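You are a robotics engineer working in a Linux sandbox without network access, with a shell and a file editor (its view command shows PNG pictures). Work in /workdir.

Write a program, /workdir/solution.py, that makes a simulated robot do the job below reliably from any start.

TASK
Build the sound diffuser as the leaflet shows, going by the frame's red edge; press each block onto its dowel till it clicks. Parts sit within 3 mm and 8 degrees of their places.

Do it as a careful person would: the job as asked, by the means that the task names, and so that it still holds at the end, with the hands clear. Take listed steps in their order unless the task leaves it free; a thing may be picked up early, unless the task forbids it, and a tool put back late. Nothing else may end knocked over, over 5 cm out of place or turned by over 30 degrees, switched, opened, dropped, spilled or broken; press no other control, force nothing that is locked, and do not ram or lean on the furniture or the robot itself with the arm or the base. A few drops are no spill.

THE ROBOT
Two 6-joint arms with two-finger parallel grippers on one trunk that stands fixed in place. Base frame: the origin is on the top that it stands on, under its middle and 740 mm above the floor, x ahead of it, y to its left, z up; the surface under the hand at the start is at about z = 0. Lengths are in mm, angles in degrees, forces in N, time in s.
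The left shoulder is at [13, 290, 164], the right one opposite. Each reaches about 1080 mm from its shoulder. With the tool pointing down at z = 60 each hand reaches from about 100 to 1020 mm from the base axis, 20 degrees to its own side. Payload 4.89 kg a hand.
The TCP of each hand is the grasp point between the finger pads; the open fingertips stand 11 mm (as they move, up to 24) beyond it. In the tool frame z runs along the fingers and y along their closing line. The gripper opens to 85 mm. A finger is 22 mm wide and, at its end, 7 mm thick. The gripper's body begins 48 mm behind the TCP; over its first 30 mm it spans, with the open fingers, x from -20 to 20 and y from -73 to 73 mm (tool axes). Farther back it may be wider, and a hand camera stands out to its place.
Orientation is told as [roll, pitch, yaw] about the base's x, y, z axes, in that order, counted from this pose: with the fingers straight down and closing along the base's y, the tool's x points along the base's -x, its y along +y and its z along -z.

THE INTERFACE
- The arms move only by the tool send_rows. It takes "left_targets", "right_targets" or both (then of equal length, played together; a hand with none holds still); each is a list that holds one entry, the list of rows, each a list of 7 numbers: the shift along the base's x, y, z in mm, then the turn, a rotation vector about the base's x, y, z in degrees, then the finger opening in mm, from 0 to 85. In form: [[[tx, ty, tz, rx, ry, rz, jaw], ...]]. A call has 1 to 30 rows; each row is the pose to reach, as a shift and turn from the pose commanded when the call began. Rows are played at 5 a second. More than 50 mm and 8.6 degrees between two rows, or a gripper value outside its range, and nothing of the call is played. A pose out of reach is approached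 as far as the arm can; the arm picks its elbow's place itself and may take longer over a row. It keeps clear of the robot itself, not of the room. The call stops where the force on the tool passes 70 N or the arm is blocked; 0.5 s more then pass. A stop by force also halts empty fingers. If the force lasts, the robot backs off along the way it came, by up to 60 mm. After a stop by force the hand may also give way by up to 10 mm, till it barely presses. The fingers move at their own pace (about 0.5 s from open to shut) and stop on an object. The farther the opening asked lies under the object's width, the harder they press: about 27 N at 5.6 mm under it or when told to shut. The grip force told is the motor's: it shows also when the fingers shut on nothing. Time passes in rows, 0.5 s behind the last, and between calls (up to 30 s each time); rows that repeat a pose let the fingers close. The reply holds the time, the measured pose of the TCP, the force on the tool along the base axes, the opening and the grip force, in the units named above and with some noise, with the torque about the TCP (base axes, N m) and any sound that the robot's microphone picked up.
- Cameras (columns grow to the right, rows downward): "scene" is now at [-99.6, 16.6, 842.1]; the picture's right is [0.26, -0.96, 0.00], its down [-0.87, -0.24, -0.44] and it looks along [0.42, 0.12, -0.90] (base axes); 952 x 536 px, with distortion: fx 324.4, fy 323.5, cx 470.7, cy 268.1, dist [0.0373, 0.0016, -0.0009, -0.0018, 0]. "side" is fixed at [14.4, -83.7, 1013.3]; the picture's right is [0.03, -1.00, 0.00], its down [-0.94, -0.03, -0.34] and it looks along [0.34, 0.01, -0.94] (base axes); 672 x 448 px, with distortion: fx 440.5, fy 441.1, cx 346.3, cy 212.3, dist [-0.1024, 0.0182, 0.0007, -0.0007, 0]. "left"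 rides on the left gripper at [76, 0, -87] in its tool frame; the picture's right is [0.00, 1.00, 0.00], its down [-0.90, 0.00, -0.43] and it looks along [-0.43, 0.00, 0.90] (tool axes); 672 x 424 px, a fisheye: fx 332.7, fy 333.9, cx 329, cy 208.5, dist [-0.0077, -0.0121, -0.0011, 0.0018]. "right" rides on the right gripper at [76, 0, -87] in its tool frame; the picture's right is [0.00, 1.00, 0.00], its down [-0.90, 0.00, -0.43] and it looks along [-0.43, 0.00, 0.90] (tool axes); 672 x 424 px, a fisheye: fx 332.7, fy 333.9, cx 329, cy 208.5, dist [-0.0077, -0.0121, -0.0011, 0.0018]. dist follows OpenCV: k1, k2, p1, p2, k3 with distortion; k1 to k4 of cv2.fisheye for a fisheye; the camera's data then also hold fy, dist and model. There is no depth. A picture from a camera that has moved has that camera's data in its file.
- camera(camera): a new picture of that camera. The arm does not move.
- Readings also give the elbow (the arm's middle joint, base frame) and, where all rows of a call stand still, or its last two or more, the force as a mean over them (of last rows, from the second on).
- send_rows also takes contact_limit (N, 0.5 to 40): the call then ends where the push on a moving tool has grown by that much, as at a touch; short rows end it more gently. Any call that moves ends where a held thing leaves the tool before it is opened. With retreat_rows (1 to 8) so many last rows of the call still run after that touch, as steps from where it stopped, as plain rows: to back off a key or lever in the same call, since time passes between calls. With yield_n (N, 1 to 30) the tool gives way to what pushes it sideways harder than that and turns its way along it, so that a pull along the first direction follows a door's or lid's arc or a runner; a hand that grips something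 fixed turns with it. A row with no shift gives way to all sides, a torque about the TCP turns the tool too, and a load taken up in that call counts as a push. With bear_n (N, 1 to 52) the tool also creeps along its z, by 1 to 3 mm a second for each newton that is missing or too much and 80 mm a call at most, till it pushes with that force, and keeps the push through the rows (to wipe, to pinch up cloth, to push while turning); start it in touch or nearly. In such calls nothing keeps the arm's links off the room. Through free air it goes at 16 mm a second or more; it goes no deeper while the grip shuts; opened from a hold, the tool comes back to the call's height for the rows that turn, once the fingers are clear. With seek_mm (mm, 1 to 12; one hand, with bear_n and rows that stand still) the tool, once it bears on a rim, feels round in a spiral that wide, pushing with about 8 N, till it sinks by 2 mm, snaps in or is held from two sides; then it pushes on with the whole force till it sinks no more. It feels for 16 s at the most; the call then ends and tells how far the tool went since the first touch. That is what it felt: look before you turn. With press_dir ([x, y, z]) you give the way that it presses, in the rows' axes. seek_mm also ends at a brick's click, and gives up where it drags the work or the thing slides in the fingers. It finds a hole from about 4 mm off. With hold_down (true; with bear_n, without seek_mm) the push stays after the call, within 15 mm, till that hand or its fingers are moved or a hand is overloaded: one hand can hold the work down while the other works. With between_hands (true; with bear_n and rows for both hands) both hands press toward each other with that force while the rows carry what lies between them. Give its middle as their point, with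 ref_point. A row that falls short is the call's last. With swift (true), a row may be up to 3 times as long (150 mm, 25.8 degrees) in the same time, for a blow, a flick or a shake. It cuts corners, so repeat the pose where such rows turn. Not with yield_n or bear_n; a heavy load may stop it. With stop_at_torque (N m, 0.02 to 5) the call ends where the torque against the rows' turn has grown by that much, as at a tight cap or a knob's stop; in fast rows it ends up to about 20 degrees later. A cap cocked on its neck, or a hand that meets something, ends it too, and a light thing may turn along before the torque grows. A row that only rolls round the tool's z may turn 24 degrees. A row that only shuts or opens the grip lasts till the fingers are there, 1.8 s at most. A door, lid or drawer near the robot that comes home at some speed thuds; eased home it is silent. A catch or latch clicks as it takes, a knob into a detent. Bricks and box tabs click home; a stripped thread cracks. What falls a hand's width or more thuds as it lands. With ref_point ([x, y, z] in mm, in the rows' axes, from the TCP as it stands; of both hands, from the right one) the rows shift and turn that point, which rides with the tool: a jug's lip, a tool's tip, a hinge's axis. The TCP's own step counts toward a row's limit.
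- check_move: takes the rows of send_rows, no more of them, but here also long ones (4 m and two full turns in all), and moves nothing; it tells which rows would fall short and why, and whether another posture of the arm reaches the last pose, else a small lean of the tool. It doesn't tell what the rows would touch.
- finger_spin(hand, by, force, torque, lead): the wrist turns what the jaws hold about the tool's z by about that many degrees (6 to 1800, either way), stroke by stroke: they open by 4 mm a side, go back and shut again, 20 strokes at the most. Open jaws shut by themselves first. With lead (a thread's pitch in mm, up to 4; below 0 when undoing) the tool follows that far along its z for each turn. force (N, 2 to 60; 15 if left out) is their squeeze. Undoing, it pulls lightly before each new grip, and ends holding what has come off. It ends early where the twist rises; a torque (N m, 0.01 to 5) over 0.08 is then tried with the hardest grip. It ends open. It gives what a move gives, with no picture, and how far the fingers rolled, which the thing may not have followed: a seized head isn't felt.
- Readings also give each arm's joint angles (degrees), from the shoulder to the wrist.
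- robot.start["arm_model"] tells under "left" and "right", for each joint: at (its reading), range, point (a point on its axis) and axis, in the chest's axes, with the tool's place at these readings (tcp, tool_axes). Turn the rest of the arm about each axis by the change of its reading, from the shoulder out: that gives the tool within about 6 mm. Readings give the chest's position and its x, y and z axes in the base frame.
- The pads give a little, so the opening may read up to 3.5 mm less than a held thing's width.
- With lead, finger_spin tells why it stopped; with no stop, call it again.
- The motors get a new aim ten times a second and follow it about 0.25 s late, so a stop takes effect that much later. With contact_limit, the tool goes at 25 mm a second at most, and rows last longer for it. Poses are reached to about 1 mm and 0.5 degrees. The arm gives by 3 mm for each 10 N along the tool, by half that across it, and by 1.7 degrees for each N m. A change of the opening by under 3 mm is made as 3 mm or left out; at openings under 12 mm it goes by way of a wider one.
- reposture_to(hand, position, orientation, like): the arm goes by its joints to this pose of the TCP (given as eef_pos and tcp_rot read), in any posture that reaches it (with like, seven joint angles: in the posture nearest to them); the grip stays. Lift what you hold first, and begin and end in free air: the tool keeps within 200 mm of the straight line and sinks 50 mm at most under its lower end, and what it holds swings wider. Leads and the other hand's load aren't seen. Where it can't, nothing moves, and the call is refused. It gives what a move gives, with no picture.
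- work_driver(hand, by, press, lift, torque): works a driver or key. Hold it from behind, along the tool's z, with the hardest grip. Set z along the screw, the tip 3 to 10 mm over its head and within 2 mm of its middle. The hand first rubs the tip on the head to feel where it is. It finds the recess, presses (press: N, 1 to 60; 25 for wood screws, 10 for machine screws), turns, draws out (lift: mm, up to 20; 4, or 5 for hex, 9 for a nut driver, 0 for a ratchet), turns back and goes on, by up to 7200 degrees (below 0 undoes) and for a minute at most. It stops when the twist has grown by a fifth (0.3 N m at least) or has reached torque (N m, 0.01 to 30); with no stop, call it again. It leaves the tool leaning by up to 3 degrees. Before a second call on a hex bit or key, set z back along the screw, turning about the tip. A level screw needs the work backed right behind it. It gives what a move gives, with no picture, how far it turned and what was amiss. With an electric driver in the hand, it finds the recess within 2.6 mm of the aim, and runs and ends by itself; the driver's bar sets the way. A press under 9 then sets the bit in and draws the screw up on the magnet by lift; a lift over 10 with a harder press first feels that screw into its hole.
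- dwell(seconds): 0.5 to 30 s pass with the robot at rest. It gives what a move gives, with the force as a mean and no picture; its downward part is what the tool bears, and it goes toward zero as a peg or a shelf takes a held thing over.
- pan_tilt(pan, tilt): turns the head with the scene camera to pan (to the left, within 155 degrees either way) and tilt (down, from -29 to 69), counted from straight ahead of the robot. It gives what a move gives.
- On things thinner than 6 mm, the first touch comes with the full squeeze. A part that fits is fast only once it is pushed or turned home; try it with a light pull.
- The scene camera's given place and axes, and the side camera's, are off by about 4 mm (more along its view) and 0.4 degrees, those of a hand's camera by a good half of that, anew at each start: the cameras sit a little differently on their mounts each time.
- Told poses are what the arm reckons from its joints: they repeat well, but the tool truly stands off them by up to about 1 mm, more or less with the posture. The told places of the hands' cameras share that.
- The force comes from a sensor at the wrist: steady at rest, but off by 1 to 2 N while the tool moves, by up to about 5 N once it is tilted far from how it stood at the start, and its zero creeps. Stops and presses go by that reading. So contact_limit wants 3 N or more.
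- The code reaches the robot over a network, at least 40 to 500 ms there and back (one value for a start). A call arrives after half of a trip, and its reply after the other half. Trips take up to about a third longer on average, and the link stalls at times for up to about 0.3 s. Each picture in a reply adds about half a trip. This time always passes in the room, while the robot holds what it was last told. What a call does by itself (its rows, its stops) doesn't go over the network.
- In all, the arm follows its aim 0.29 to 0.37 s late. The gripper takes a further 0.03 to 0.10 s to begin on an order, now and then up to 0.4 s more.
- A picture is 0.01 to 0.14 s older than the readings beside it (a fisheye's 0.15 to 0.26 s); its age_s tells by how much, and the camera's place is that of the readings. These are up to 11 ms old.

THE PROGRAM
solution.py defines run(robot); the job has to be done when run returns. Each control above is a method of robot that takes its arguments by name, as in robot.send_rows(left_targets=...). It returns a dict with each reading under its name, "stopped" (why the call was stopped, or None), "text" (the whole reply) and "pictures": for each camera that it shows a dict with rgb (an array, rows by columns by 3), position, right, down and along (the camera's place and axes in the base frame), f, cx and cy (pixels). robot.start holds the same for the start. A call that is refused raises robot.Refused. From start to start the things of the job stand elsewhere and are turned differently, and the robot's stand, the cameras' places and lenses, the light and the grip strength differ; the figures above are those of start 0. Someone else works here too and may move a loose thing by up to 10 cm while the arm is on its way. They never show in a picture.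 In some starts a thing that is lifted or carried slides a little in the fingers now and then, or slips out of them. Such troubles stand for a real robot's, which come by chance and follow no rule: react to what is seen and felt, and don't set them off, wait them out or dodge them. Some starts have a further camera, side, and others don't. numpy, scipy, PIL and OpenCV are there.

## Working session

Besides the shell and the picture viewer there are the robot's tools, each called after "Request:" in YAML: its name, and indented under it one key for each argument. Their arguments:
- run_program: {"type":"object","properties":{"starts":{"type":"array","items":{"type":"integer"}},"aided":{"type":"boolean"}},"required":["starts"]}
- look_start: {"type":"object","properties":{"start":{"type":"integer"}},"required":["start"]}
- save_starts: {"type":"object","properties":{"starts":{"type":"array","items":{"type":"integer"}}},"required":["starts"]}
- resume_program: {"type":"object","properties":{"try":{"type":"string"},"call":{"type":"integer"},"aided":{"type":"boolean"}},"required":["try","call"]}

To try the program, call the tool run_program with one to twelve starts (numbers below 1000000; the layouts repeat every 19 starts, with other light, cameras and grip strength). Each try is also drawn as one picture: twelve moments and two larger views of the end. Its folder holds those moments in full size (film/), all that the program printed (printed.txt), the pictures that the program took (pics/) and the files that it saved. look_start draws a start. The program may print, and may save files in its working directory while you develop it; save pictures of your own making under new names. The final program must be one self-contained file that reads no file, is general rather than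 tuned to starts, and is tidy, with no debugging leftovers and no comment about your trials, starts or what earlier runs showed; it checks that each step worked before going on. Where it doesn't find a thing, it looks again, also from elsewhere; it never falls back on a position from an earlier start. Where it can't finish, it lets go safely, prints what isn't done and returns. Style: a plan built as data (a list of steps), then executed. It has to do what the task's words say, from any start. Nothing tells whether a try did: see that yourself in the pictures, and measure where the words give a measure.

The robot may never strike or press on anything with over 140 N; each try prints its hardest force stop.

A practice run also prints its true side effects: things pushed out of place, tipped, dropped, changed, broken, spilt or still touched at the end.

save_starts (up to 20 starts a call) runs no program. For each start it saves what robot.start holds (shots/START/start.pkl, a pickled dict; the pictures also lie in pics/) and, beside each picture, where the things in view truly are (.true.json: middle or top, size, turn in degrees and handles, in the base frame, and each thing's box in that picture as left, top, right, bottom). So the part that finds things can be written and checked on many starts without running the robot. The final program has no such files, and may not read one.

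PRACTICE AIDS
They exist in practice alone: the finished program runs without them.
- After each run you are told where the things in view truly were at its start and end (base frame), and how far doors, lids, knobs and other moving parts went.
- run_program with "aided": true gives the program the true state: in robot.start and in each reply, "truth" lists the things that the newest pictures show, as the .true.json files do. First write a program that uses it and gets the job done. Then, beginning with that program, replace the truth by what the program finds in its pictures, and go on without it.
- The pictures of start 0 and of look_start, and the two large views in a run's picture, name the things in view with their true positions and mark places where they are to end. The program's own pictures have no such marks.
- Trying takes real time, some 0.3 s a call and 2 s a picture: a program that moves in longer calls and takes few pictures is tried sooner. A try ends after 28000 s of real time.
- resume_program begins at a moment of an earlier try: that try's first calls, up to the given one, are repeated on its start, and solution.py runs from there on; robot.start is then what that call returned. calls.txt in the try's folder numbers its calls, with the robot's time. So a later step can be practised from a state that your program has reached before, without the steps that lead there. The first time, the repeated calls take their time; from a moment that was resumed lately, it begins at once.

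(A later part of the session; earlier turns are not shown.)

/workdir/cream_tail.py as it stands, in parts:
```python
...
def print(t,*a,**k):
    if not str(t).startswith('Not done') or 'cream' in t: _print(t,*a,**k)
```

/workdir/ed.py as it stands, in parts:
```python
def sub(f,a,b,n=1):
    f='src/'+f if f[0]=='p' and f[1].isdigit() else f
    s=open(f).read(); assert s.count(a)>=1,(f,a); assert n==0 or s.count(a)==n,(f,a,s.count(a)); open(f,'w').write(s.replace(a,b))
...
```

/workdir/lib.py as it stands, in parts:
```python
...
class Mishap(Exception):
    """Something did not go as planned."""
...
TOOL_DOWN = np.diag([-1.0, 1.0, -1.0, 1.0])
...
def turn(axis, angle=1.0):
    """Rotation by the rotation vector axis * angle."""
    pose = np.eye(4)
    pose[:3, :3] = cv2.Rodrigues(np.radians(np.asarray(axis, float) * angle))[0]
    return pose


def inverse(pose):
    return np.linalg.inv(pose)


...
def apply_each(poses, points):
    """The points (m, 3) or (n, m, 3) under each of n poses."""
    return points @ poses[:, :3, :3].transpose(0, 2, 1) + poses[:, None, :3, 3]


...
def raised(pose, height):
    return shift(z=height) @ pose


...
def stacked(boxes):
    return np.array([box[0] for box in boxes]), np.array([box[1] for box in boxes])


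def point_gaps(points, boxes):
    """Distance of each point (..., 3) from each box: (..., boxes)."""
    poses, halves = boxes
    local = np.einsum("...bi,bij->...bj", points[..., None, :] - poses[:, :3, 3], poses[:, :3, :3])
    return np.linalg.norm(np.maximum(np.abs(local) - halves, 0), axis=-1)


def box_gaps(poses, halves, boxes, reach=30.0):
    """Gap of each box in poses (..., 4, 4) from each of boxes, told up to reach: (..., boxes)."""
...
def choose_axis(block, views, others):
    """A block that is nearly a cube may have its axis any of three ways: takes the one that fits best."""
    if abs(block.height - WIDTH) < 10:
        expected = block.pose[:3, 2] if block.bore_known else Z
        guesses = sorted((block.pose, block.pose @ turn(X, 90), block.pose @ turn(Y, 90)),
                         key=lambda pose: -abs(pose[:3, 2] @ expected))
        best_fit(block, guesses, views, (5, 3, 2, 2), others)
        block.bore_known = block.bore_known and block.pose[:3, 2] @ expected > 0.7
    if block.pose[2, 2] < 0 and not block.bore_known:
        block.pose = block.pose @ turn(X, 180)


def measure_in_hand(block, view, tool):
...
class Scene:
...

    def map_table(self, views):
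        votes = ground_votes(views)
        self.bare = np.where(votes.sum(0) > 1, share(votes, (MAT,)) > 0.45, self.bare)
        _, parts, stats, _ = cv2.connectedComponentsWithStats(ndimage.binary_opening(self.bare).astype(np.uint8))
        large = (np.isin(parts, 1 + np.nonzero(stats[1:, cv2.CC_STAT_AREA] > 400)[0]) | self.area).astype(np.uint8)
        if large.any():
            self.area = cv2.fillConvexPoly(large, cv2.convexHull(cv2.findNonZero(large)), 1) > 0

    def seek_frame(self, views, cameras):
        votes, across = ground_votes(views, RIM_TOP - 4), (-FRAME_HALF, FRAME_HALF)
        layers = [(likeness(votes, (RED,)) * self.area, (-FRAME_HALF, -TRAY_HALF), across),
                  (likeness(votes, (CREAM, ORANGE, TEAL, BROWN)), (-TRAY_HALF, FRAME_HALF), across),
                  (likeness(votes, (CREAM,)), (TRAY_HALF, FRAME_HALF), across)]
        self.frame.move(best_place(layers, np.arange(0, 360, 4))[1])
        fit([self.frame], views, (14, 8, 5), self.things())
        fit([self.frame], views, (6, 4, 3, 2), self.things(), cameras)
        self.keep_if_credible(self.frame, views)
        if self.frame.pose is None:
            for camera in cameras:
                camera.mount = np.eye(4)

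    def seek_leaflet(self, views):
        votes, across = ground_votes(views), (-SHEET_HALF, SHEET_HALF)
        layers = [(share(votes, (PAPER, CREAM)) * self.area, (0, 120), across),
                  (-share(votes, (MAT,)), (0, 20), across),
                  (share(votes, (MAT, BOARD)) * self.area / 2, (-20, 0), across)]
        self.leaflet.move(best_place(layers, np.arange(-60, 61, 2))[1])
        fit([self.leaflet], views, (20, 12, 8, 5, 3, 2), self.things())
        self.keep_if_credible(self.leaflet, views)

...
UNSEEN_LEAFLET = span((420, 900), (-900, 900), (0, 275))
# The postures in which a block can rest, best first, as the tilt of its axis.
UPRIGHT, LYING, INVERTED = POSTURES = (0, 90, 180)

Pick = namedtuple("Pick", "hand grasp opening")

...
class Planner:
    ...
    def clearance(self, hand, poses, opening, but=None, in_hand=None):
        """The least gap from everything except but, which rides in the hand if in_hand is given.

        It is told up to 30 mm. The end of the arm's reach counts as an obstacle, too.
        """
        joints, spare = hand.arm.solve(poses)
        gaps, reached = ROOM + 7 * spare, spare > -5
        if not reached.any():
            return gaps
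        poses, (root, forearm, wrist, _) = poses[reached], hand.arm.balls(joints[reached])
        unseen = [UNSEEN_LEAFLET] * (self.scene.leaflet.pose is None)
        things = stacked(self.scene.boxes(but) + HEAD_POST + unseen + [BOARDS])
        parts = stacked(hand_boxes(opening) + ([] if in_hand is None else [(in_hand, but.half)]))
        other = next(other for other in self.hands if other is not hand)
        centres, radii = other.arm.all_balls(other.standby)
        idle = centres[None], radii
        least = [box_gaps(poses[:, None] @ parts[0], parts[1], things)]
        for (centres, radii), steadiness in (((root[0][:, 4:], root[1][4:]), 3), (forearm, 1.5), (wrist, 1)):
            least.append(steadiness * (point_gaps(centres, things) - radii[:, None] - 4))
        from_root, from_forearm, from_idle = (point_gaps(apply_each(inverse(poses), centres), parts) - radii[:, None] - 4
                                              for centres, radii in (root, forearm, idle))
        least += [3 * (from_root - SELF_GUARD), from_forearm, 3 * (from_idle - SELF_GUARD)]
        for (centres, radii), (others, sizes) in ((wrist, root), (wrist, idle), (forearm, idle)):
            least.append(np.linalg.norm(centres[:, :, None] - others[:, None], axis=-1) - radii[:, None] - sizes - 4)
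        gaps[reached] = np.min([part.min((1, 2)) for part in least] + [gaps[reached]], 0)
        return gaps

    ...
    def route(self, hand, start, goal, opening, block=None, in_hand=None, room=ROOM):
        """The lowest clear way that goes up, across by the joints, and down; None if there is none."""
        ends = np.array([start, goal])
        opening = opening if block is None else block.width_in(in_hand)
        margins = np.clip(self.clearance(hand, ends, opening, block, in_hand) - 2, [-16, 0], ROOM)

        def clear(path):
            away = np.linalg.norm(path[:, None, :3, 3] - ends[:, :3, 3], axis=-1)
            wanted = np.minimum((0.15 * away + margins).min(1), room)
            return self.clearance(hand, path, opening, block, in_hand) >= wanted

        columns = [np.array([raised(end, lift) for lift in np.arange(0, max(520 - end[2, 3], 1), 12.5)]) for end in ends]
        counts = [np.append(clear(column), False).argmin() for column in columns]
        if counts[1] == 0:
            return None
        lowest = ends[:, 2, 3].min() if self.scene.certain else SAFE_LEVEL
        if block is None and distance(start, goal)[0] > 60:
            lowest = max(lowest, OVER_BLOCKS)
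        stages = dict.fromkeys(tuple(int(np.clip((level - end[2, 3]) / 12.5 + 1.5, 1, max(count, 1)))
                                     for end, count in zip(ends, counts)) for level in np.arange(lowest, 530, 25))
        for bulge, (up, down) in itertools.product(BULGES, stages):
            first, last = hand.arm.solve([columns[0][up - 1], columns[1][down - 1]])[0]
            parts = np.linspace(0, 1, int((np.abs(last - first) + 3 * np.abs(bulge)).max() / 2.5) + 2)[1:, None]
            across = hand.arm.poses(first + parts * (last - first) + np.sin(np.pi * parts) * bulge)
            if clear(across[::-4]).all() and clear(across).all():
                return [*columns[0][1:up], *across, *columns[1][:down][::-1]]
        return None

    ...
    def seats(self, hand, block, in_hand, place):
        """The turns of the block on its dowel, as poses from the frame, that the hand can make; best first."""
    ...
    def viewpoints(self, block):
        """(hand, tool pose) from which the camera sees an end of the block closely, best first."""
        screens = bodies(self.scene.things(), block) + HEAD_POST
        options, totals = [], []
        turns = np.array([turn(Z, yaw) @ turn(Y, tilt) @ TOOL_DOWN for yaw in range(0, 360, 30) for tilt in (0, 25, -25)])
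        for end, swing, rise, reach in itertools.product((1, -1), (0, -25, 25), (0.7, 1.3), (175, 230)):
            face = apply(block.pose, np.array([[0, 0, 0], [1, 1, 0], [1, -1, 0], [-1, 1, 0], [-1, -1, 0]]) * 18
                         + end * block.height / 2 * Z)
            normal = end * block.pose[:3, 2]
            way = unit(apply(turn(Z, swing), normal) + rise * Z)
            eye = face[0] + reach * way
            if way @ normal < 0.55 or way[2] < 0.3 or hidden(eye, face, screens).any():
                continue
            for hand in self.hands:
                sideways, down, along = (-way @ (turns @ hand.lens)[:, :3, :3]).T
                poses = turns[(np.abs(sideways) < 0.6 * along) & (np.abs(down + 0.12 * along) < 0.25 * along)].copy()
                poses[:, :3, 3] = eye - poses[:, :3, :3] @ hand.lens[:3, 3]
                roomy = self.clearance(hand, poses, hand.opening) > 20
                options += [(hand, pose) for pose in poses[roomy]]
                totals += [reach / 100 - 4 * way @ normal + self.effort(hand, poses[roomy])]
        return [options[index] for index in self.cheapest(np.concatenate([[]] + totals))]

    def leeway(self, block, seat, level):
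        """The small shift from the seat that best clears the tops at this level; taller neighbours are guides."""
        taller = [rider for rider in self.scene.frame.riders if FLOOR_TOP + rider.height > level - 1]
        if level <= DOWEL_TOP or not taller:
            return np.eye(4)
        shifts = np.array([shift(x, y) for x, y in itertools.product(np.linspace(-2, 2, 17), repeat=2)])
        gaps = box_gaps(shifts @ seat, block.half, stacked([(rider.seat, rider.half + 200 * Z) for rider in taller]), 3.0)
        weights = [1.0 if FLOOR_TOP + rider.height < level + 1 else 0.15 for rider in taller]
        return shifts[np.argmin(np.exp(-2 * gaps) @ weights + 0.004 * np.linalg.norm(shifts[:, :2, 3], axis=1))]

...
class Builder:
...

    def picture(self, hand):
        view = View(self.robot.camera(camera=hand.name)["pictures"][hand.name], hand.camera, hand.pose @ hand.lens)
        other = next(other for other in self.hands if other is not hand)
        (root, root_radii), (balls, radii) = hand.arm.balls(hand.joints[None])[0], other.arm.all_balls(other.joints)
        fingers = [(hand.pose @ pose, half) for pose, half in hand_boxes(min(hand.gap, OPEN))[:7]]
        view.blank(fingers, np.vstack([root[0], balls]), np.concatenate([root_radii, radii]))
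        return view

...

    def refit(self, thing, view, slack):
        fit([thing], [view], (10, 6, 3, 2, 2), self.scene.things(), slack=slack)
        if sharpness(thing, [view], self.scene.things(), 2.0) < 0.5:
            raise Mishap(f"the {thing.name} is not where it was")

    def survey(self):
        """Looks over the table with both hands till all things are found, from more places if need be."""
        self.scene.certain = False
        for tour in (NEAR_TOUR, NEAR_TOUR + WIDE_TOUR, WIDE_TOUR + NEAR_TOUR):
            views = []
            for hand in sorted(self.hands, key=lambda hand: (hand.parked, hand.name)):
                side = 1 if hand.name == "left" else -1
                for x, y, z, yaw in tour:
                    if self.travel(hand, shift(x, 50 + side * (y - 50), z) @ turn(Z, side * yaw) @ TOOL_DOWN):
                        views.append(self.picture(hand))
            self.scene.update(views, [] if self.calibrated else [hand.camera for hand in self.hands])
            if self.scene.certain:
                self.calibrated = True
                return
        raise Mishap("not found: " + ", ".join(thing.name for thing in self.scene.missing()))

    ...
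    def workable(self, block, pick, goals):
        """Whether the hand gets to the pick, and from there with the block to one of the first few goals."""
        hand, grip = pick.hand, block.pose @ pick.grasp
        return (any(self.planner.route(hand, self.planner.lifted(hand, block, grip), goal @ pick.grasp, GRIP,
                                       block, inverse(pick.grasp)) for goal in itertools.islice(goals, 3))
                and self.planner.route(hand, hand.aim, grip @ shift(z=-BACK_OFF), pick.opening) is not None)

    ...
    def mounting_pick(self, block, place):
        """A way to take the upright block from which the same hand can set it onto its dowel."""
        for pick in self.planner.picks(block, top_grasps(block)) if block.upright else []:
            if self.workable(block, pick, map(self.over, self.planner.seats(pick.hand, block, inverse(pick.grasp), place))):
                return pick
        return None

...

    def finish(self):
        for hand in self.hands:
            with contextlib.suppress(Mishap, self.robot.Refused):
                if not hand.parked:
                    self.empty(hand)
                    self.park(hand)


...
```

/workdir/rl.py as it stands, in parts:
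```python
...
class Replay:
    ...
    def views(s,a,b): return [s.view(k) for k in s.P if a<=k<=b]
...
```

```bash
cd /workdir && python3 - <<'E'
from ed import *
f='src/p6_plan.py'
sub(f,"""        from_root, from_forearm, from_idle = (point_gaps(apply_each(inverse(poses), centres), parts) - radii[:, None] - 4
                                              for centres, radii in (root, forearm, idle))
""","""        from_root, from_forearm, from_idle = (
            point_gaps(apply_each(inverse(poses), centres), parts) - radii[:, None] - 4
            for centres, radii in (root, forearm, idle))
""")
sub(f,"""        columns = [np.array([raised(end, lift) for lift in np.arange(0, max(520 - end[2, 3], 1), 12.5)]) for end in ends]
""","""        columns = [np.array([raised(end, lift) for lift in np.arange(0, max(520 - end[2, 3], 1), 12.5)])
                   for end in ends]
""")
sub(f,"""        turns = np.array([turn(Z, yaw) @ turn(Y, tilt) @ TOOL_DOWN for yaw in range(0, 360, 30) for tilt in (0, 25, -25)])
""","""        turns = np.array([turn(Z, yaw) @ turn(Y, tilt) @ TOOL_DOWN
                          for yaw in range(0, 360, 30) for tilt in (0, 25, -25)])
""")
sub(f,"""        gaps = box_gaps(shifts @ seat, block.half, stacked([(rider.seat, rider.half + 200 * Z) for rider in taller]), 3.0)
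""","""        walls = stacked([(rider.seat, rider.half + 200 * Z) for rider in taller])
        gaps = box_gaps(shifts @ seat, block.half, walls, 3.0)
""")
sub(f,"""# The postures in which a block can rest, best first, as the tilt of its axis.
UPRIGHT, LYING, INVERTED = POSTURES = (0, 90, 180)
""","""# The postures in which a block can rest, best first, as the tilt of its axis.
UPRIGHT, LYING, INVERTED = 0, 90, 180
POSTURES = (UPRIGHT, LYING, INVERTED)
""")
f='src/p7_work.py'
sub(f,"""            if self.workable(block, pick, map(self.over, self.planner.seats(pick.hand, block, inverse(pick.grasp), place))):
""","""            seats = self.planner.seats(pick.hand, block, inverse(pick.grasp), place)
            if self.workable(block, pick, map(self.over, seats)):
""")
sub(f,"""    def picture(self, hand):
""","""    def picture(self, hand):
        \"\"\"A new picture from the hand's camera, with the robot's own parts blanked.\"\"\"
""")
sub(f,"""    def refit(self, thing, view, slack):
""","""    def refit(self, thing, view, slack):
        \"\"\"Measures the thing anew in a close picture.\"\"\"
""")
sub(f,"""                        views.append(self.picture(hand))
""","""                        views.append(self.picture(hand))
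            if not views:
                raise Mishap("no hand has a clear way to look from")
""")
sub(f,"""    def finish(self):
""","""    def finish(self):
        \"\"\"Gets both hands empty and out of the way.\"\"\"
""")
sub(f,"""        \"\"\"Tells whether the step got done.\"\"\"""","""        \"\"\"Works at the step till its block is on the dowel and pressed home. Tells whether it came to that.\"\"\"""")
f='src/p5_find.py'
sub(f,"""    def seek_frame(self, views, cameras):
""","""    def seek_frame(self, views, cameras):
        \"\"\"Seeks a pale square with one red edge.\"\"\"
""")
sub(f,"""    def seek_leaflet(self, views):
""","""    def seek_leaflet(self, views):
        \"\"\"Seeks the long line where paper meets the mat.\"\"\"
""")
sub(f,"""    def map_table(self, views):
""","""    def map_table(self, views):
        \"\"\"Notes where the mat is bare, and takes the table to be what the mat spans.\"\"\"
""")
f='src/p3_see.py'
sub(f,"""    \"\"\"Notes which end is bored, if the picture tells. Tells whether the block's z had to be turned round.\"\"\"""","""    \"\"\"Notes which end is bored, if the picture tells, and turns the block's z round to match.\"\"\"""")
sub(f,"""                block.pose = block.pose @ turn(X, 180)
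                return True
    return False""","""                block.pose = block.pose @ turn(X, 180)
                return""")
E
sh mk.sh; awk 'length>120 {print FILENAME": "FNR": "length}' lib.py; tail -c 300 src/p3_see.py; grep -n -B3 -A3 -- "^# -----" lib.py | head -80; python3 -c "import lib"; python3 dry.py 3
```

```text
       contrast = hole_contrast(block, end, view, others)
        if contrast is not None and not PLAIN_END < contrast < BORED_END:
            block.bore_known = True
            if (contrast >= BORED_END) == (end == 1):
                block.pose = block.pose @ turn(X, 180)
                return
28-class Mishap(Exception):
29-    """Something did not go as planned."""
30-
31:# ---------------------------------------------------------------- geometry
32-
33-X, Y, Z = np.eye(3)
34-TOOL_DOWN = np.diag([-1.0, 1.0, -1.0, 1.0])
--
166-    return ((enter < leave) & (enter < 1) & (leave > 0)).any(-1)
167-
168-
169:# ---------------------------------------------------------------- the robot's body
170-
171-UPPER_ARM, FOREARM, WRIST_OFFSET, WRIST_LINK, TOOL_LENGTH = 425.0, 392.2, 134.0, 100.0, 242.0
172-JOINT_RANGE = np.array([[-100, 160], [-85, 100], [14, 155.5], [-60, 265], [20, 160], [-169, 169]])
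--
277-        return [np.concatenate(part) for part in zip(*chains)]
278-
279-
280:# ---------------------------------------------------------------- pictures
281-
282-UNKNOWN, MAT, BOARD, PAPER, RED, CREAM, ORANGE, TEAL, BROWN = range(9)
283-SOLID = (PAPER, RED, CREAM, ORANGE, TEAL, BROWN)
--
387-        self.labels[mask > 0] = UNKNOWN
388-
389-
390:# ---------------------------------------------------------------- models of the things
391-
392-WIDTH = 45.0
393-HEIGHTS = {"cream": 40.0, "orange": 68.0, "teal": 96.0, "brown": 124.0}
--
480-    return [thing.boxes()[0] for thing in things if thing is not but and thing.pose is not None]
481-
482-
483:# ---------------------------------------------------------------- fitting models to pictures
484-
485-def visible_edges(view, thing, others):
486-    """Edge points in sight, with their directions along and across, mm per pixel and outline flags."""
--
682-                block.pose = block.pose @ turn(X, 180)
683-                return
684-
685:# ---------------------------------------------------------------- moving a hand
686-
687-OPEN, GRIP = 85.0, 30.0
688-GIVE = 0.36
--
810-        self.opening = opening
811-        self.send([self.aim] * 2)
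812-
813:# ---------------------------------------------------------------- finding the things
814-
815-CELL = 7.0
816-GROUND = np.stack(np.meshgrid(np.arange(-100, 800, CELL), np.arange(-650, 700, CELL), 0.0, indexing="ij"), -1)[:, :, 0]
--
1112-        return points[(gaps > 85) & (points[:, 0] > 150)]
1113-
1114-
1115:# ---------------------------------------------------------------- planning moves
1116-
1117-OVERLAP = 19.0
1118-BACK_OFF, LIFT = 70.0, 35.0
--
1366-        weights = [1.0 if FLOOR_TOP + rider.height < level + 1 else 0.15 for rider in taller]
1367-        return shifts[np.argmin(np.exp(-2 * gaps) @ weights + 0.004 * np.linalg.norm(shifts[:, :2, 3], axis=1))]
1368-
1369:# ---------------------------------------------------------------- the work
1370-
1371-# Tool poses for a survey, as (x, y, z, yaw) of the left hand; the right hand's are mirrored about y = 50.
1372-NEAR_TOUR = [(300, 285, 300, 90), (280, 285, 330, 0), (300, 285, 300, -90),
3 True Cl Cl or_ or^ Or ol^ Or Tr Tr bl^ Bl br^ Br 19
```

```bash
cd /workdir && cat > mk.sh <<'E'
cd /workdir
python3 - <<'P'
parts=['p0_head','p1_geom','p2_arm','p3_see','p5_find','p4_hand','p6_plan','p7_work']
open('lib.py','w').write('\n\n\n'.join(open(f'src/{p}.py').read().strip('\n') for p in parts)+'\n')
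P
cat lib.py dev_tail.py > solution.py
E
sh mk.sh && cp lib.py solution.py && python3 -c "import solution" && grep -n -- "^# -----" solution.py && wc solution.py && grep -nE "open\(|pickle|truth|imwrite|imread" solution.py; md5sum solution.py
```

```text
32:# ---------------------------------------------------------------- geometry
170:# ---------------------------------------------------------------- the robot's body
281:# ---------------------------------------------------------------- pictures
391:# ---------------------------------------------------------------- models of the things
484:# ---------------------------------------------------------------- fitting models to pictures
687:# ---------------------------------------------------------------- finding the things
989:# ---------------------------------------------------------------- moving a hand
1118:# ---------------------------------------------------------------- planning moves
1373:# ---------------------------------------------------------------- the work
 1776 10819 89949 solution.py
e5cb638cdce9a125540b0782fa4cb97e  solution.py
```

Request:
run_program:
  starts: [100,101,102,103,104,105,106,107,108,109]

```text
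start 100: the program ran to its end; ended at 1056 s after 467 calls; force stops 0; side effects: none; picture: runs/024_start100/film.png
truly, at the start (base frame, mm): diffuser frame middle [342.0, 37.0, 18.0], turned 84.0 degrees; cream diffuser block middle [225.0, 192.0, 28.0], turned 32.0 degrees; cream diffuser block middle [413.0, -137.0, 28.0], turned 159.0 degrees; orange diffuser block middle [420.0, 229.0, 31.0], turned -174.0 degrees; orange diffuser block middle [206.0, -187.0, 31.0], turned 133.0 degrees; teal diffuser block middle [335.0, 212.0, 56.0], turned -86.0 degrees; teal diffuser block middle [279.0, -138.0, 31.0], turned -16.0 degrees; brown diffuser block middle [195.0, 291.0, 30.0], turned -180.0 degrees; brown diffuser block middle [387.0, -240.0, 70.0], turned -95.0 degrees; diffuser leaflet middle [580.0, 91.0, 133.0], turned -89.0 degrees; second block board middle [318.0, -196.0, 4.0], turned -91.0 degrees
truly, at the end (base frame, mm): diffuser frame middle [339.0, 37.0, 18.0], turned 85.0 degrees; cream diffuser block middle [381.0, -14.0, 35.0], turned 175.0 degrees; cream diffuser block middle [293.0, 41.0, 35.0], turned 83.0 degrees; orange diffuser block middle [390.0, 78.0, 49.0], turned 85.0 degrees; orange diffuser block middle [335.0, -9.0, 49.0], turned -95.0 degrees; teal diffuser block middle [298.0, 87.0, 63.0], turned -5.0 degrees; teal diffuser block middle [385.0, 32.0, 63.0], turned -95.0 degrees; brown diffuser block middle [339.0, 37.0, 77.0], turned 84.0 degrees; brown diffuser block middle [289.0, -5.0, 77.0], turned 174.0 degrees
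The orange block for (0, 1): the right hand was stopped in row 5 (right hand): the held thing left the tool; the commanded pose is now the measured one.
The teal block for (-1, 0): the left hand was stopped in row 26 (left hand): the held thing left the tool; the commanded pose is now the measured one.
The teal block for (-1, 0): the right hand was stopped in row 4 (right hand): the held thing left the tool; the commanded pose is now the measured one.

start 101: the program ran to its end; ended at 638 s after 302 calls; force stops 0; side effects: none; picture: runs/024_start101/film.png
truly, at the start (base frame, mm): diffuser frame middle [294.0, 42.0, 18.0], turned -89.0 degrees; cream diffuser block middle [370.0, 301.0, 28.0], turned 114.0 degrees; cream diffuser block middle [211.0, -186.0, 28.0], turned -98.0 degrees; orange diffuser block middle [199.0, 316.0, 31.0], turned 102.0 degrees; orange diffuser block middle [262.0, -261.0, 29.0], turned -89.0 degrees; teal diffuser block middle [311.0, 220.0, 56.0], turned -77.0 degrees; teal diffuser block middle [339.0, -97.0, 31.0], turned 120.0 degrees; brown diffuser block middle [272.0, 323.0, 31.0], turned 95.0 degrees; brown diffuser block middle [398.0, -242.0, 31.0], turned -79.0 degrees; diffuser leaflet middle [564.0, 67.0, 133.0], turned -87.0 degrees; second block board middle [307.0, -173.0, 4.0], turned -89.0 degrees; first block board middle [299.0, 261.0, 4.0], turned -81.0 degrees
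truly, at the end (base frame, mm): diffuser frame middle [295.0, 42.0, 18.0], turned -89.0 degrees; cream diffuser block middle [342.0, 43.0, 35.0], turned 91.0 degrees; cream diffuser block middle [249.0, 88.0, 35.0], turned 91.0 degrees; orange diffuser block middle [250.0, -4.0, 49.0], turned -89.0 degrees; orange diffuser block middle [295.0, 88.0, 49.0], turned -90.0 degrees; teal diffuser block middle [342.0, -3.0, 63.0], turned -90.0 degrees; teal diffuser block middle [249.0, 42.0, 63.0], turned -179.0 degrees; brown diffuser block middle [341.0, 89.0, 77.0], turned -180.0 degrees; brown diffuser block middle [295.0, 42.0, 77.0], turned 0.0 degrees

start 102: the program ran to its end; ended at 688 s after 303 calls; force stops 0; side effects: none; picture: runs/024_start102/film.png
truly, at the start (base frame, mm): diffuser frame middle [319.0, 40.0, 18.0], turned 66.0 degrees; cream diffuser block middle [313.0, 320.0, 28.0], turned 19.0 degrees; cream diffuser block middle [191.0, -163.0, 26.0], turned 179.0 degrees; orange diffuser block middle [226.0, 235.0, 31.0], turned -50.0 degrees; orange diffuser block middle [209.0, -243.0, 31.0], turned 87.0 degrees; teal diffuser block middle [323.0, 227.0, 56.0], turned -87.0 degrees; teal diffuser block middle [324.0, -209.0, 31.0], turned 149.0 degrees; brown diffuser block middle [389.0, 292.0, 31.0], turned 64.0 degrees; brown diffuser block middle [401.0, -221.0, 31.0], turned 62.0 degrees; diffuser leaflet middle [578.0, 53.0, 133.0], turned -91.0 degrees; second block board middle [323.0, -196.0, 4.0], turned -93.0 degrees; first block board middle [319.0, 270.0, 4.0], turned -91.0 degrees
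truly, at the end (base frame, mm): diffuser frame middle [319.0, 39.0, 18.0], turned 65.0 degrees; cream diffuser block middle [341.0, -22.0, 35.0], turned 65.0 degrees; cream diffuser block middle [277.0, 59.0, 35.0], turned 65.0 degrees; orange diffuser block middle [300.0, -3.0, 49.0], turned -115.0 degrees; orange diffuser block middle [380.0, 62.0, 49.0], turned 155.0 degrees; teal diffuser block middle [296.0, 101.0, 63.0], turned -115.0 degrees; teal diffuser block middle [361.0, 20.0, 63.0], turned 65.0 degrees; brown diffuser block middle [319.0, 39.0, 77.0], turned 65.0 degrees; brown diffuser block middle [258.0, 17.0, 77.0], turned 155.0 degrees

start 103: the program ran to its end; ended at 1154 s after 460 calls; force stops 0; side effects: none; picture: runs/024_start103/film.png
truly, at the start (base frame, mm): diffuser frame middle [319.0, 54.0, 18.0], turned -86.0 degrees; cream diffuser block middle [209.0, 312.0, 28.0], turned 24.0 degrees; cream diffuser block middle [188.0, -252.0, 26.0], turned 115.0 degrees; orange diffuser block middle [381.0, 231.0, 31.0], turned 177.0 degrees; orange diffuser block middle [405.0, -118.0, 31.0], turned -11.0 degrees; teal diffuser block middle [315.0, 219.0, 56.0], turned -79.0 degrees; teal diffuser block middle [316.0, -178.0, 31.0], turned 106.0 degrees; brown diffuser block middle [445.0, 319.0, 29.0], turned 7.0 degrees; brown diffuser block middle [403.0, -231.0, 31.0], turned -67.0 degrees; diffuser leaflet middle [561.0, 17.0, 133.0], turned -89.0 degrees; second block board middle [319.0, -184.0, 4.0], turned -87.0 degrees; first block board middle [305.0, 261.0, 4.0], turned -83.0 degrees
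truly, at the end (base frame, mm): diffuser frame middle [319.0, 52.0, 18.0], turned -86.0 degrees; cream diffuser block middle [270.0, 95.0, 35.0], turned 93.0 degrees; cream diffuser block middle [365.0, 55.0, 35.0], turned 94.0 degrees; orange diffuser block middle [276.0, 3.0, 49.0], turned 94.0 degrees; orange diffuser block middle [316.0, 98.0, 49.0], turned 94.0 degrees; teal diffuser block middle [368.0, 9.0, 63.0], turned 94.0 degrees; teal diffuser block middle [273.0, 49.0, 63.0], turned 94.0 degrees; brown diffuser block middle [319.0, 52.0, 77.0], turned 4.0 degrees; brown diffuser block middle [362.0, 101.0, 77.0], turned 94.0 degrees
The cream block for (1, 0): the left hand was stopped in row 23 (left hand): the held thing left the tool; the commanded pose is now the measured one.
The orange block for (0, 1): the fingers met something on the way to the orange block.
The orange block for (0, 1): the left hand was stopped in row 6 (left hand): the held thing left the tool; the commanded pose is now the measured one.

start 104: the program ran to its end; ended at 1194 s after 537 calls; force stops 0; side effects: none; picture: runs/024_start104/film.png
truly, at the start (base frame, mm): diffuser frame middle [269.0, 91.0, 18.0], turned 7.0 degrees; cream diffuser block middle [165.0, 273.0, 28.0], turned -101.0 degrees; cream diffuser block middle [138.0, -197.0, 25.0], turned 170.0 degrees; orange diffuser block middle [233.0, 338.0, 31.0], turned 33.0 degrees; orange diffuser block middle [355.0, -89.0, 31.0], turned -105.0 degrees; teal diffuser block middle [258.0, 268.0, 56.0], turned -89.0 degrees; teal diffuser block middle [289.0, -102.0, 31.0], turned 51.0 degrees; brown diffuser block middle [359.0, 367.0, 31.0], turned 40.0 degrees; brown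 diffuser block middle [353.0, -200.0, 31.0], turned -82.0 degrees; diffuser leaflet middle [538.0, 82.0, 133.0], turned -90.0 degrees
truly, at the end (base frame, mm): diffuser frame middle [267.0, 89.0, 18.0], turned 6.0 degrees; cream diffuser block middle [226.0, 38.0, 35.0], turned -83.0 degrees; cream diffuser block middle [262.0, 135.0, 35.0], turned 6.0 degrees; orange diffuser block middle [318.0, 48.0, 49.0], turned -174.0 degrees; orange diffuser block middle [221.0, 84.0, 49.0], turned -174.0 degrees; teal diffuser block middle [308.0, 140.0, 63.0], turned 96.0 degrees; teal diffuser block middle [272.0, 43.0, 63.0], turned 6.0 degrees; brown diffuser block middle [216.0, 130.0, 77.0], turned 96.0 degrees; brown diffuser block middle [267.0, 89.0, 77.0], turned 96.0 degrees
The cream block for (1, 0): the right hand was stopped in row 22 (right hand): the held thing left the tool; the commanded pose is now the measured one.
The cream block for (1, 0): the left hand was stopped in row 8 (left hand): the held thing left the tool; the commanded pose is now the measured one.
The orange block for (0, 1): the orange block is not in the hand as it should be.
The teal block for (1, -1): the left hand was stopped in row 6 (left hand): the held thing left the tool; the commanded pose is now the measured one.

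start 105: the program ran to its end; ended at 792 s after 322 calls; force stops 0; side effects: none; picture: runs/024_start105/film.png
truly, at the start (base frame, mm): diffuser frame middle [320.0, 40.0, 18.0], turned -90.0 degrees; cream diffuser block middle [194.0, 296.0, 28.0], turned -148.0 degrees; cream diffuser block middle [255.0, -89.0, 27.0], turned -118.0 degrees; orange diffuser block middle [280.0, 315.0, 31.0], turned -50.0 degrees; orange diffuser block middle [211.0, -245.0, 31.0], turned -150.0 degrees; teal diffuser block middle [304.0, 217.0, 56.0], turned -99.0 degrees; teal diffuser block middle [353.0, -106.0, 31.0], turned 68.0 degrees; brown diffuser block middle [388.0, 311.0, 31.0], turned 33.0 degrees; brown diffuser block middle [384.0, -200.0, 31.0], turned 43.0 degrees; diffuser leaflet middle [570.0, 25.0, 133.0], turned -90.0 degrees; second block board middle [330.0, -175.0, 4.0], turned -90.0 degrees; first block board middle [309.0, 260.0, 4.0], turned -103.0 degrees
truly, at the end (base frame, mm): diffuser frame middle [321.0, 41.0, 18.0], turned -90.0 degrees; cream diffuser block middle [367.0, 40.0, 35.0], turned 180.0 degrees; cream diffuser block middle [275.0, 87.0, 35.0], turned 0.0 degrees; orange diffuser block middle [274.0, -5.0, 49.0], turned -90.0 degrees; orange diffuser block middle [321.0, 87.0, 49.0], turned -180.0 degrees; teal diffuser block middle [367.0, -6.0, 63.0], turned -91.0 degrees; teal diffuser block middle [274.0, 41.0, 63.0], turned 179.0 degrees; brown diffuser block middle [367.0, 87.0, 77.0], turned 0.0 degrees; brown diffuser block middle [321.0, 41.0, 77.0], turned -1.0 degrees

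start 106: the program ran to its end; ended at 736 s after 336 calls; force stops 0; side effects: none; picture: runs/024_start106/film.png
truly, at the start (base frame, mm): diffuser frame middle [365.0, 37.0, 18.0], turned -92.0 degrees; cream diffuser block middle [303.0, 303.0, 28.0], turned 8.0 degrees; cream diffuser block middle [194.0, -87.0, 25.0], turned -164.0 degrees; orange diffuser block middle [205.0, 199.0, 31.0], turned 1.0 degrees; orange diffuser block middle [420.0, -145.0, 31.0], turned 60.0 degrees; teal diffuser block middle [295.0, 227.0, 56.0], turned -80.0 degrees; teal diffuser block middle [333.0, -196.0, 31.0], turned 64.0 degrees; brown diffuser block middle [365.0, 208.0, 31.0], turned -100.0 degrees; brown diffuser block middle [427.0, -219.0, 31.0], turned 69.0 degrees; diffuser leaflet middle [570.0, 40.0, 133.0], turned -90.0 degrees; second block board middle [331.0, -176.0, 4.0], turned -89.0 degrees
truly, at the end (base frame, mm): diffuser frame middle [362.0, 38.0, 18.0], turned -92.0 degrees; cream diffuser block middle [318.0, 86.0, 35.0], turned -92.0 degrees; cream diffuser block middle [409.0, 36.0, 35.0], turned -92.0 degrees; orange diffuser block middle [315.0, -7.0, 49.0], turned -92.0 degrees; orange diffuser block middle [364.0, 84.0, 49.0], turned -2.0 degrees; teal diffuser block middle [407.0, -10.0, 63.0], turned -92.0 degrees; teal diffuser block middle [316.0, 39.0, 63.0], turned -92.0 degrees; brown diffuser block middle [410.0, 82.0, 77.0], turned 178.0 degrees; brown diffuser block middle [362.0, 38.0, 77.0], turned -2.0 degrees

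start 107: the program ran to its end; ended at 770 s after 357 calls; force stops 0; side effects: none; picture: runs/024_start107/film.png
truly, at the start (base frame, mm): diffuser frame middle [342.0, 99.0, 18.0], turned 2.0 degrees; cream diffuser block middle [191.0, 275.0, 25.0], turned 28.0 degrees; cream diffuser block middle [407.0, -182.0, 28.0], turned 137.0 degrees; orange diffuser block middle [412.0, 324.0, 31.0], turned 19.0 degrees; orange diffuser block middle [198.0, -171.0, 31.0], turned 143.0 degrees; teal diffuser block middle [335.0, 262.0, 56.0], turned -86.0 degrees; teal diffuser block middle [285.0, -145.0, 31.0], turned -114.0 degrees; brown diffuser block middle [331.0, 360.0, 31.0], turned 176.0 degrees; brown diffuser block middle [389.0, -94.0, 31.0], turned 25.0 degrees; diffuser leaflet middle [573.0, 174.0, 133.0], turned -88.0 degrees; second block board middle [298.0, -128.0, 4.0], turned -92.0 degrees; first block board middle [330.0, 305.0, 4.0], turned -90.0 degrees
truly, at the end (base frame, mm): diffuser frame middle [344.0, 98.0, 18.0], turned 2.0 degrees; cream diffuser block middle [342.0, 144.0, 35.0], turned -88.0 degrees; cream diffuser block middle [300.0, 50.0, 35.0], turned -178.0 degrees; orange diffuser block middle [392.0, 54.0, 49.0], turned 2.0 degrees; orange diffuser block middle [298.0, 96.0, 49.0], turned -88.0 degrees; teal diffuser block middle [388.0, 146.0, 63.0], turned -87.0 degrees; teal diffuser block middle [346.0, 52.0, 63.0], turned -87.0 degrees; brown diffuser block middle [344.0, 98.0, 77.0], turned 3.0 degrees; brown diffuser block middle [296.0, 142.0, 77.0], turned 3.0 degrees
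The cream block for (1, 0): the fingers met something on the way to the cream block.

start 108: the program ran to its end; ended at 711 s after 345 calls; force stops 0; side effects: none; picture: runs/024_start108/film.png
truly, at the start (base frame, mm): diffuser frame middle [257.0, 38.0, 18.0], turned -96.0 degrees; cream diffuser block middle [144.0, 226.0, 28.0], turned -98.0 degrees; cream diffuser block middle [143.0, -127.0, 26.0], turned 114.0 degrees; orange diffuser block middle [163.0, 301.0, 31.0], turned -5.0 degrees; orange diffuser block middle [376.0, -113.0, 31.0], turned 164.0 degrees; teal diffuser block middle [260.0, 214.0, 56.0], turned -88.0 degrees; teal diffuser block middle [307.0, -162.0, 31.0], turned 59.0 degrees; brown diffuser block middle [334.0, 259.0, 31.0], turned -105.0 degrees; brown diffuser block middle [398.0, -232.0, 31.0], turned -11.0 degrees; diffuser leaflet middle [524.0, 153.0, 133.0], turned -89.0 degrees; second block board middle [280.0, -175.0, 4.0], turned -90.0 degrees; first block board middle [257.0, 257.0, 4.0], turned -92.0 degrees
truly, at the end (base frame, mm): diffuser frame middle [258.0, 39.0, 18.0], turned -96.0 degrees; cream diffuser block middle [217.0, 90.0, 35.0], turned -6.0 degrees; cream diffuser block middle [304.0, 34.0, 35.0], turned 174.0 degrees; orange diffuser block middle [207.0, -2.0, 49.0], turned -97.0 degrees; orange diffuser block middle [263.0, 85.0, 49.0], turned 83.0 degrees; teal diffuser block middle [299.0, -12.0, 63.0], turned -97.0 degrees; teal diffuser block middle [212.0, 44.0, 63.0], turned -6.0 degrees; brown diffuser block middle [309.0, 80.0, 77.0], turned -6.0 degrees; brown diffuser block middle [258.0, 39.0, 77.0], turned -6.0 degrees
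The cream block for (1, 0): the cream block has moved.

start 109: the program ran to its end; ended at 730 s after 317 calls; force stops 0; side effects: none; picture: runs/024_start109/film.png
truly, at the start (base frame, mm): diffuser frame middle [320.0, 40.0, 18.0], turned -90.0 degrees; cream diffuser block middle [195.0, 257.0, 28.0], turned 6.0 degrees; cream diffuser block middle [227.0, -113.0, 28.0], turned -137.0 degrees; orange diffuser block middle [388.0, 181.0, 29.0], turned -92.0 degrees; orange diffuser block middle [224.0, -270.0, 29.0], turned -96.0 degrees; teal diffuser block middle [316.0, 232.0, 56.0], turned -88.0 degrees; teal diffuser block middle [371.0, -141.0, 31.0], turned -17.0 degrees; brown diffuser block middle [424.0, 325.0, 31.0], turned -18.0 degrees; brown diffuser block middle [416.0, -246.0, 31.0], turned -13.0 degrees; diffuser leaflet middle [580.0, 44.0, 133.0], turned -88.0 degrees; second block board middle [319.0, -191.0, 4.0], turned -95.0 degrees
truly, at the end (base frame, mm): diffuser frame middle [320.0, 40.0, 18.0], turned -90.0 degrees; cream diffuser block middle [366.0, 40.0, 35.0], turned 90.0 degrees; cream diffuser block middle [274.0, 87.0, 35.0], turned 0.0 degrees; orange diffuser block middle [274.0, -6.0, 49.0], turned -90.0 degrees; orange diffuser block middle [320.0, 86.0, 49.0], turned 90.0 degrees; teal diffuser block middle [366.0, -6.0, 63.0], turned -90.0 degrees; teal diffuser block middle [274.0, 41.0, 63.0], turned 0.0 degrees; brown diffuser block middle [320.0, 40.0, 77.0], turned -90.0 degrees; brown diffuser block middle [366.0, 86.0, 77.0], turned 0.0 degrees
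```

```bash
cd /workdir && cat > chk.py <<'E'
import numpy as np,sys
PL={'c':[(1,0),(-1,1)],'o':[(0,1),(-1,-1)],'t':[(1,-1),(-1,0)],'b':[(1,1),(0,0)]}; ZZ=dict(c=35,o=49,t=63,b=77)
for l in sys.stdin:
    s,f0,f,*bs=l.strip().split('|'); f0=np.array(f0.split(),float); f=np.array(f.split(),float); a=np.radians(f[2]+90)
    R=np.array([[np.cos(a),-np.sin(a)],[np.sin(a),np.cos(a)]]); e=[];an=[];used=set()
    for c,b in zip('ccoottbb',bs):
        b=np.array(b.split(),float); q=(b[:2]-f[:2])@R
        p=min(PL[c],key=lambda p:np.linalg.norm(q-46*np.array(p))); used.add(p)
        e.append(np.linalg.norm([*(q-46*np.array(p)),b[2]-ZZ[c]])); an.append(abs((b[3]-f[2]+45)%90-45))
    print(s,'places',len(used),'max off %.1f mm, %.0f deg'%(max(e),max(an)),'frame moved %.1f'%np.linalg.norm(f[:2]-f0[:2]))
E
python3 chk.py <<'E'
100|342 37|339 37 85|381 -14 35 175|293 41 35 83|390 78 49 85|335 -9 49 -95|298 87 63 -5|385 32 63 -95|339 37 77 84|289 -5 77 174
101|294 42|295 42 -89|342 43 35 91|249 88 35 91|250 -4 49 -89|295 88 49 -90|342 -3 63 -90|249 42 63 -179|341 89 77 -180|295 42 77 0
102|319 40|319 39 65|341 -22 35 65|277 59 35 65|300 -3 49 -115|380 62 49 155|296 101 63 -115|361 20 63 65|319 39 77 65|258 17 77 155
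103|319 54|319 52 -86|270 95 35 93|365 55 35 94|276 3 49 94|316 98 49 94|368 9 63 94|273 49 63 94|319 52 77 4|362 101 77 94
104|269 91|267 89 6|226 38 35 -83|262 135 35 6|318 48 49 -174|221 84 49 -174|308 140 63 96|272 43 63 6|216 130 77 96|267 89 77 96
105|320 40|321 41 -90|367 40 35 180|275 87 35 0|274 -5 49 -90|321 87 49 -180|367 -6 63 -91|274 41 63 179|367 87 77 0|321 41 77 -1
106|365 37|362 38 -92|318 86 35 -92|409 36 35 -92|315 -7 49 -92|364 84 49 -2|407 -10 63 -92|316 39 63 -92|410 82 77 178|362 38 77 -2
107|342 99|344 98 2|342 144 35 -88|300 50 35 -178|392 54 49 2|298 96 49 -88|388 146 63 -87|346 52 63 -87|344 98 77 3|296 142 77 3
108|257 38|258 39 -96|217 90 35 -6|304 34 35 174|207 -2 49 -97|263 85 49 83|299 -12 63 -97|212 44 63 -6|309 80 77 -6|258 39 77 -6
109|320 40|320 40 -90|366 40 35 90|274 87 35 0|274 -6 49 -90|320 86 49 90|366 -6 63 -90|274 41 63 0|320 40 77 -90|366 86 77 0
E
ls runs/024_start104
```

```text
100 places 8 max off 1.4 mm, 2 deg frame moved 3.0
101 places 8 max off 1.1 mm, 1 deg frame moved 1.0
102 places 8 max off 1.1 mm, 0 deg frame moved 1.0
103 places 8 max off 0.3 mm, 1 deg frame moved 2.0
104 places 8 max off 0.4 mm, 1 deg frame moved 2.8
105 places 8 max off 1.0 mm, 1 deg frame moved 1.4
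106 places 8 max off 1.1 mm, 0 deg frame moved 3.2
107 places 8 max off 0.6 mm, 1 deg frame moved 2.2
108 places 8 max off 0.4 mm, 1 deg frame moved 1.4
109 places 8 max off 1.0 mm, 0 deg frame moved 0.0
calls.txt
film
film.png
pics
printed.txt
solution.py
```

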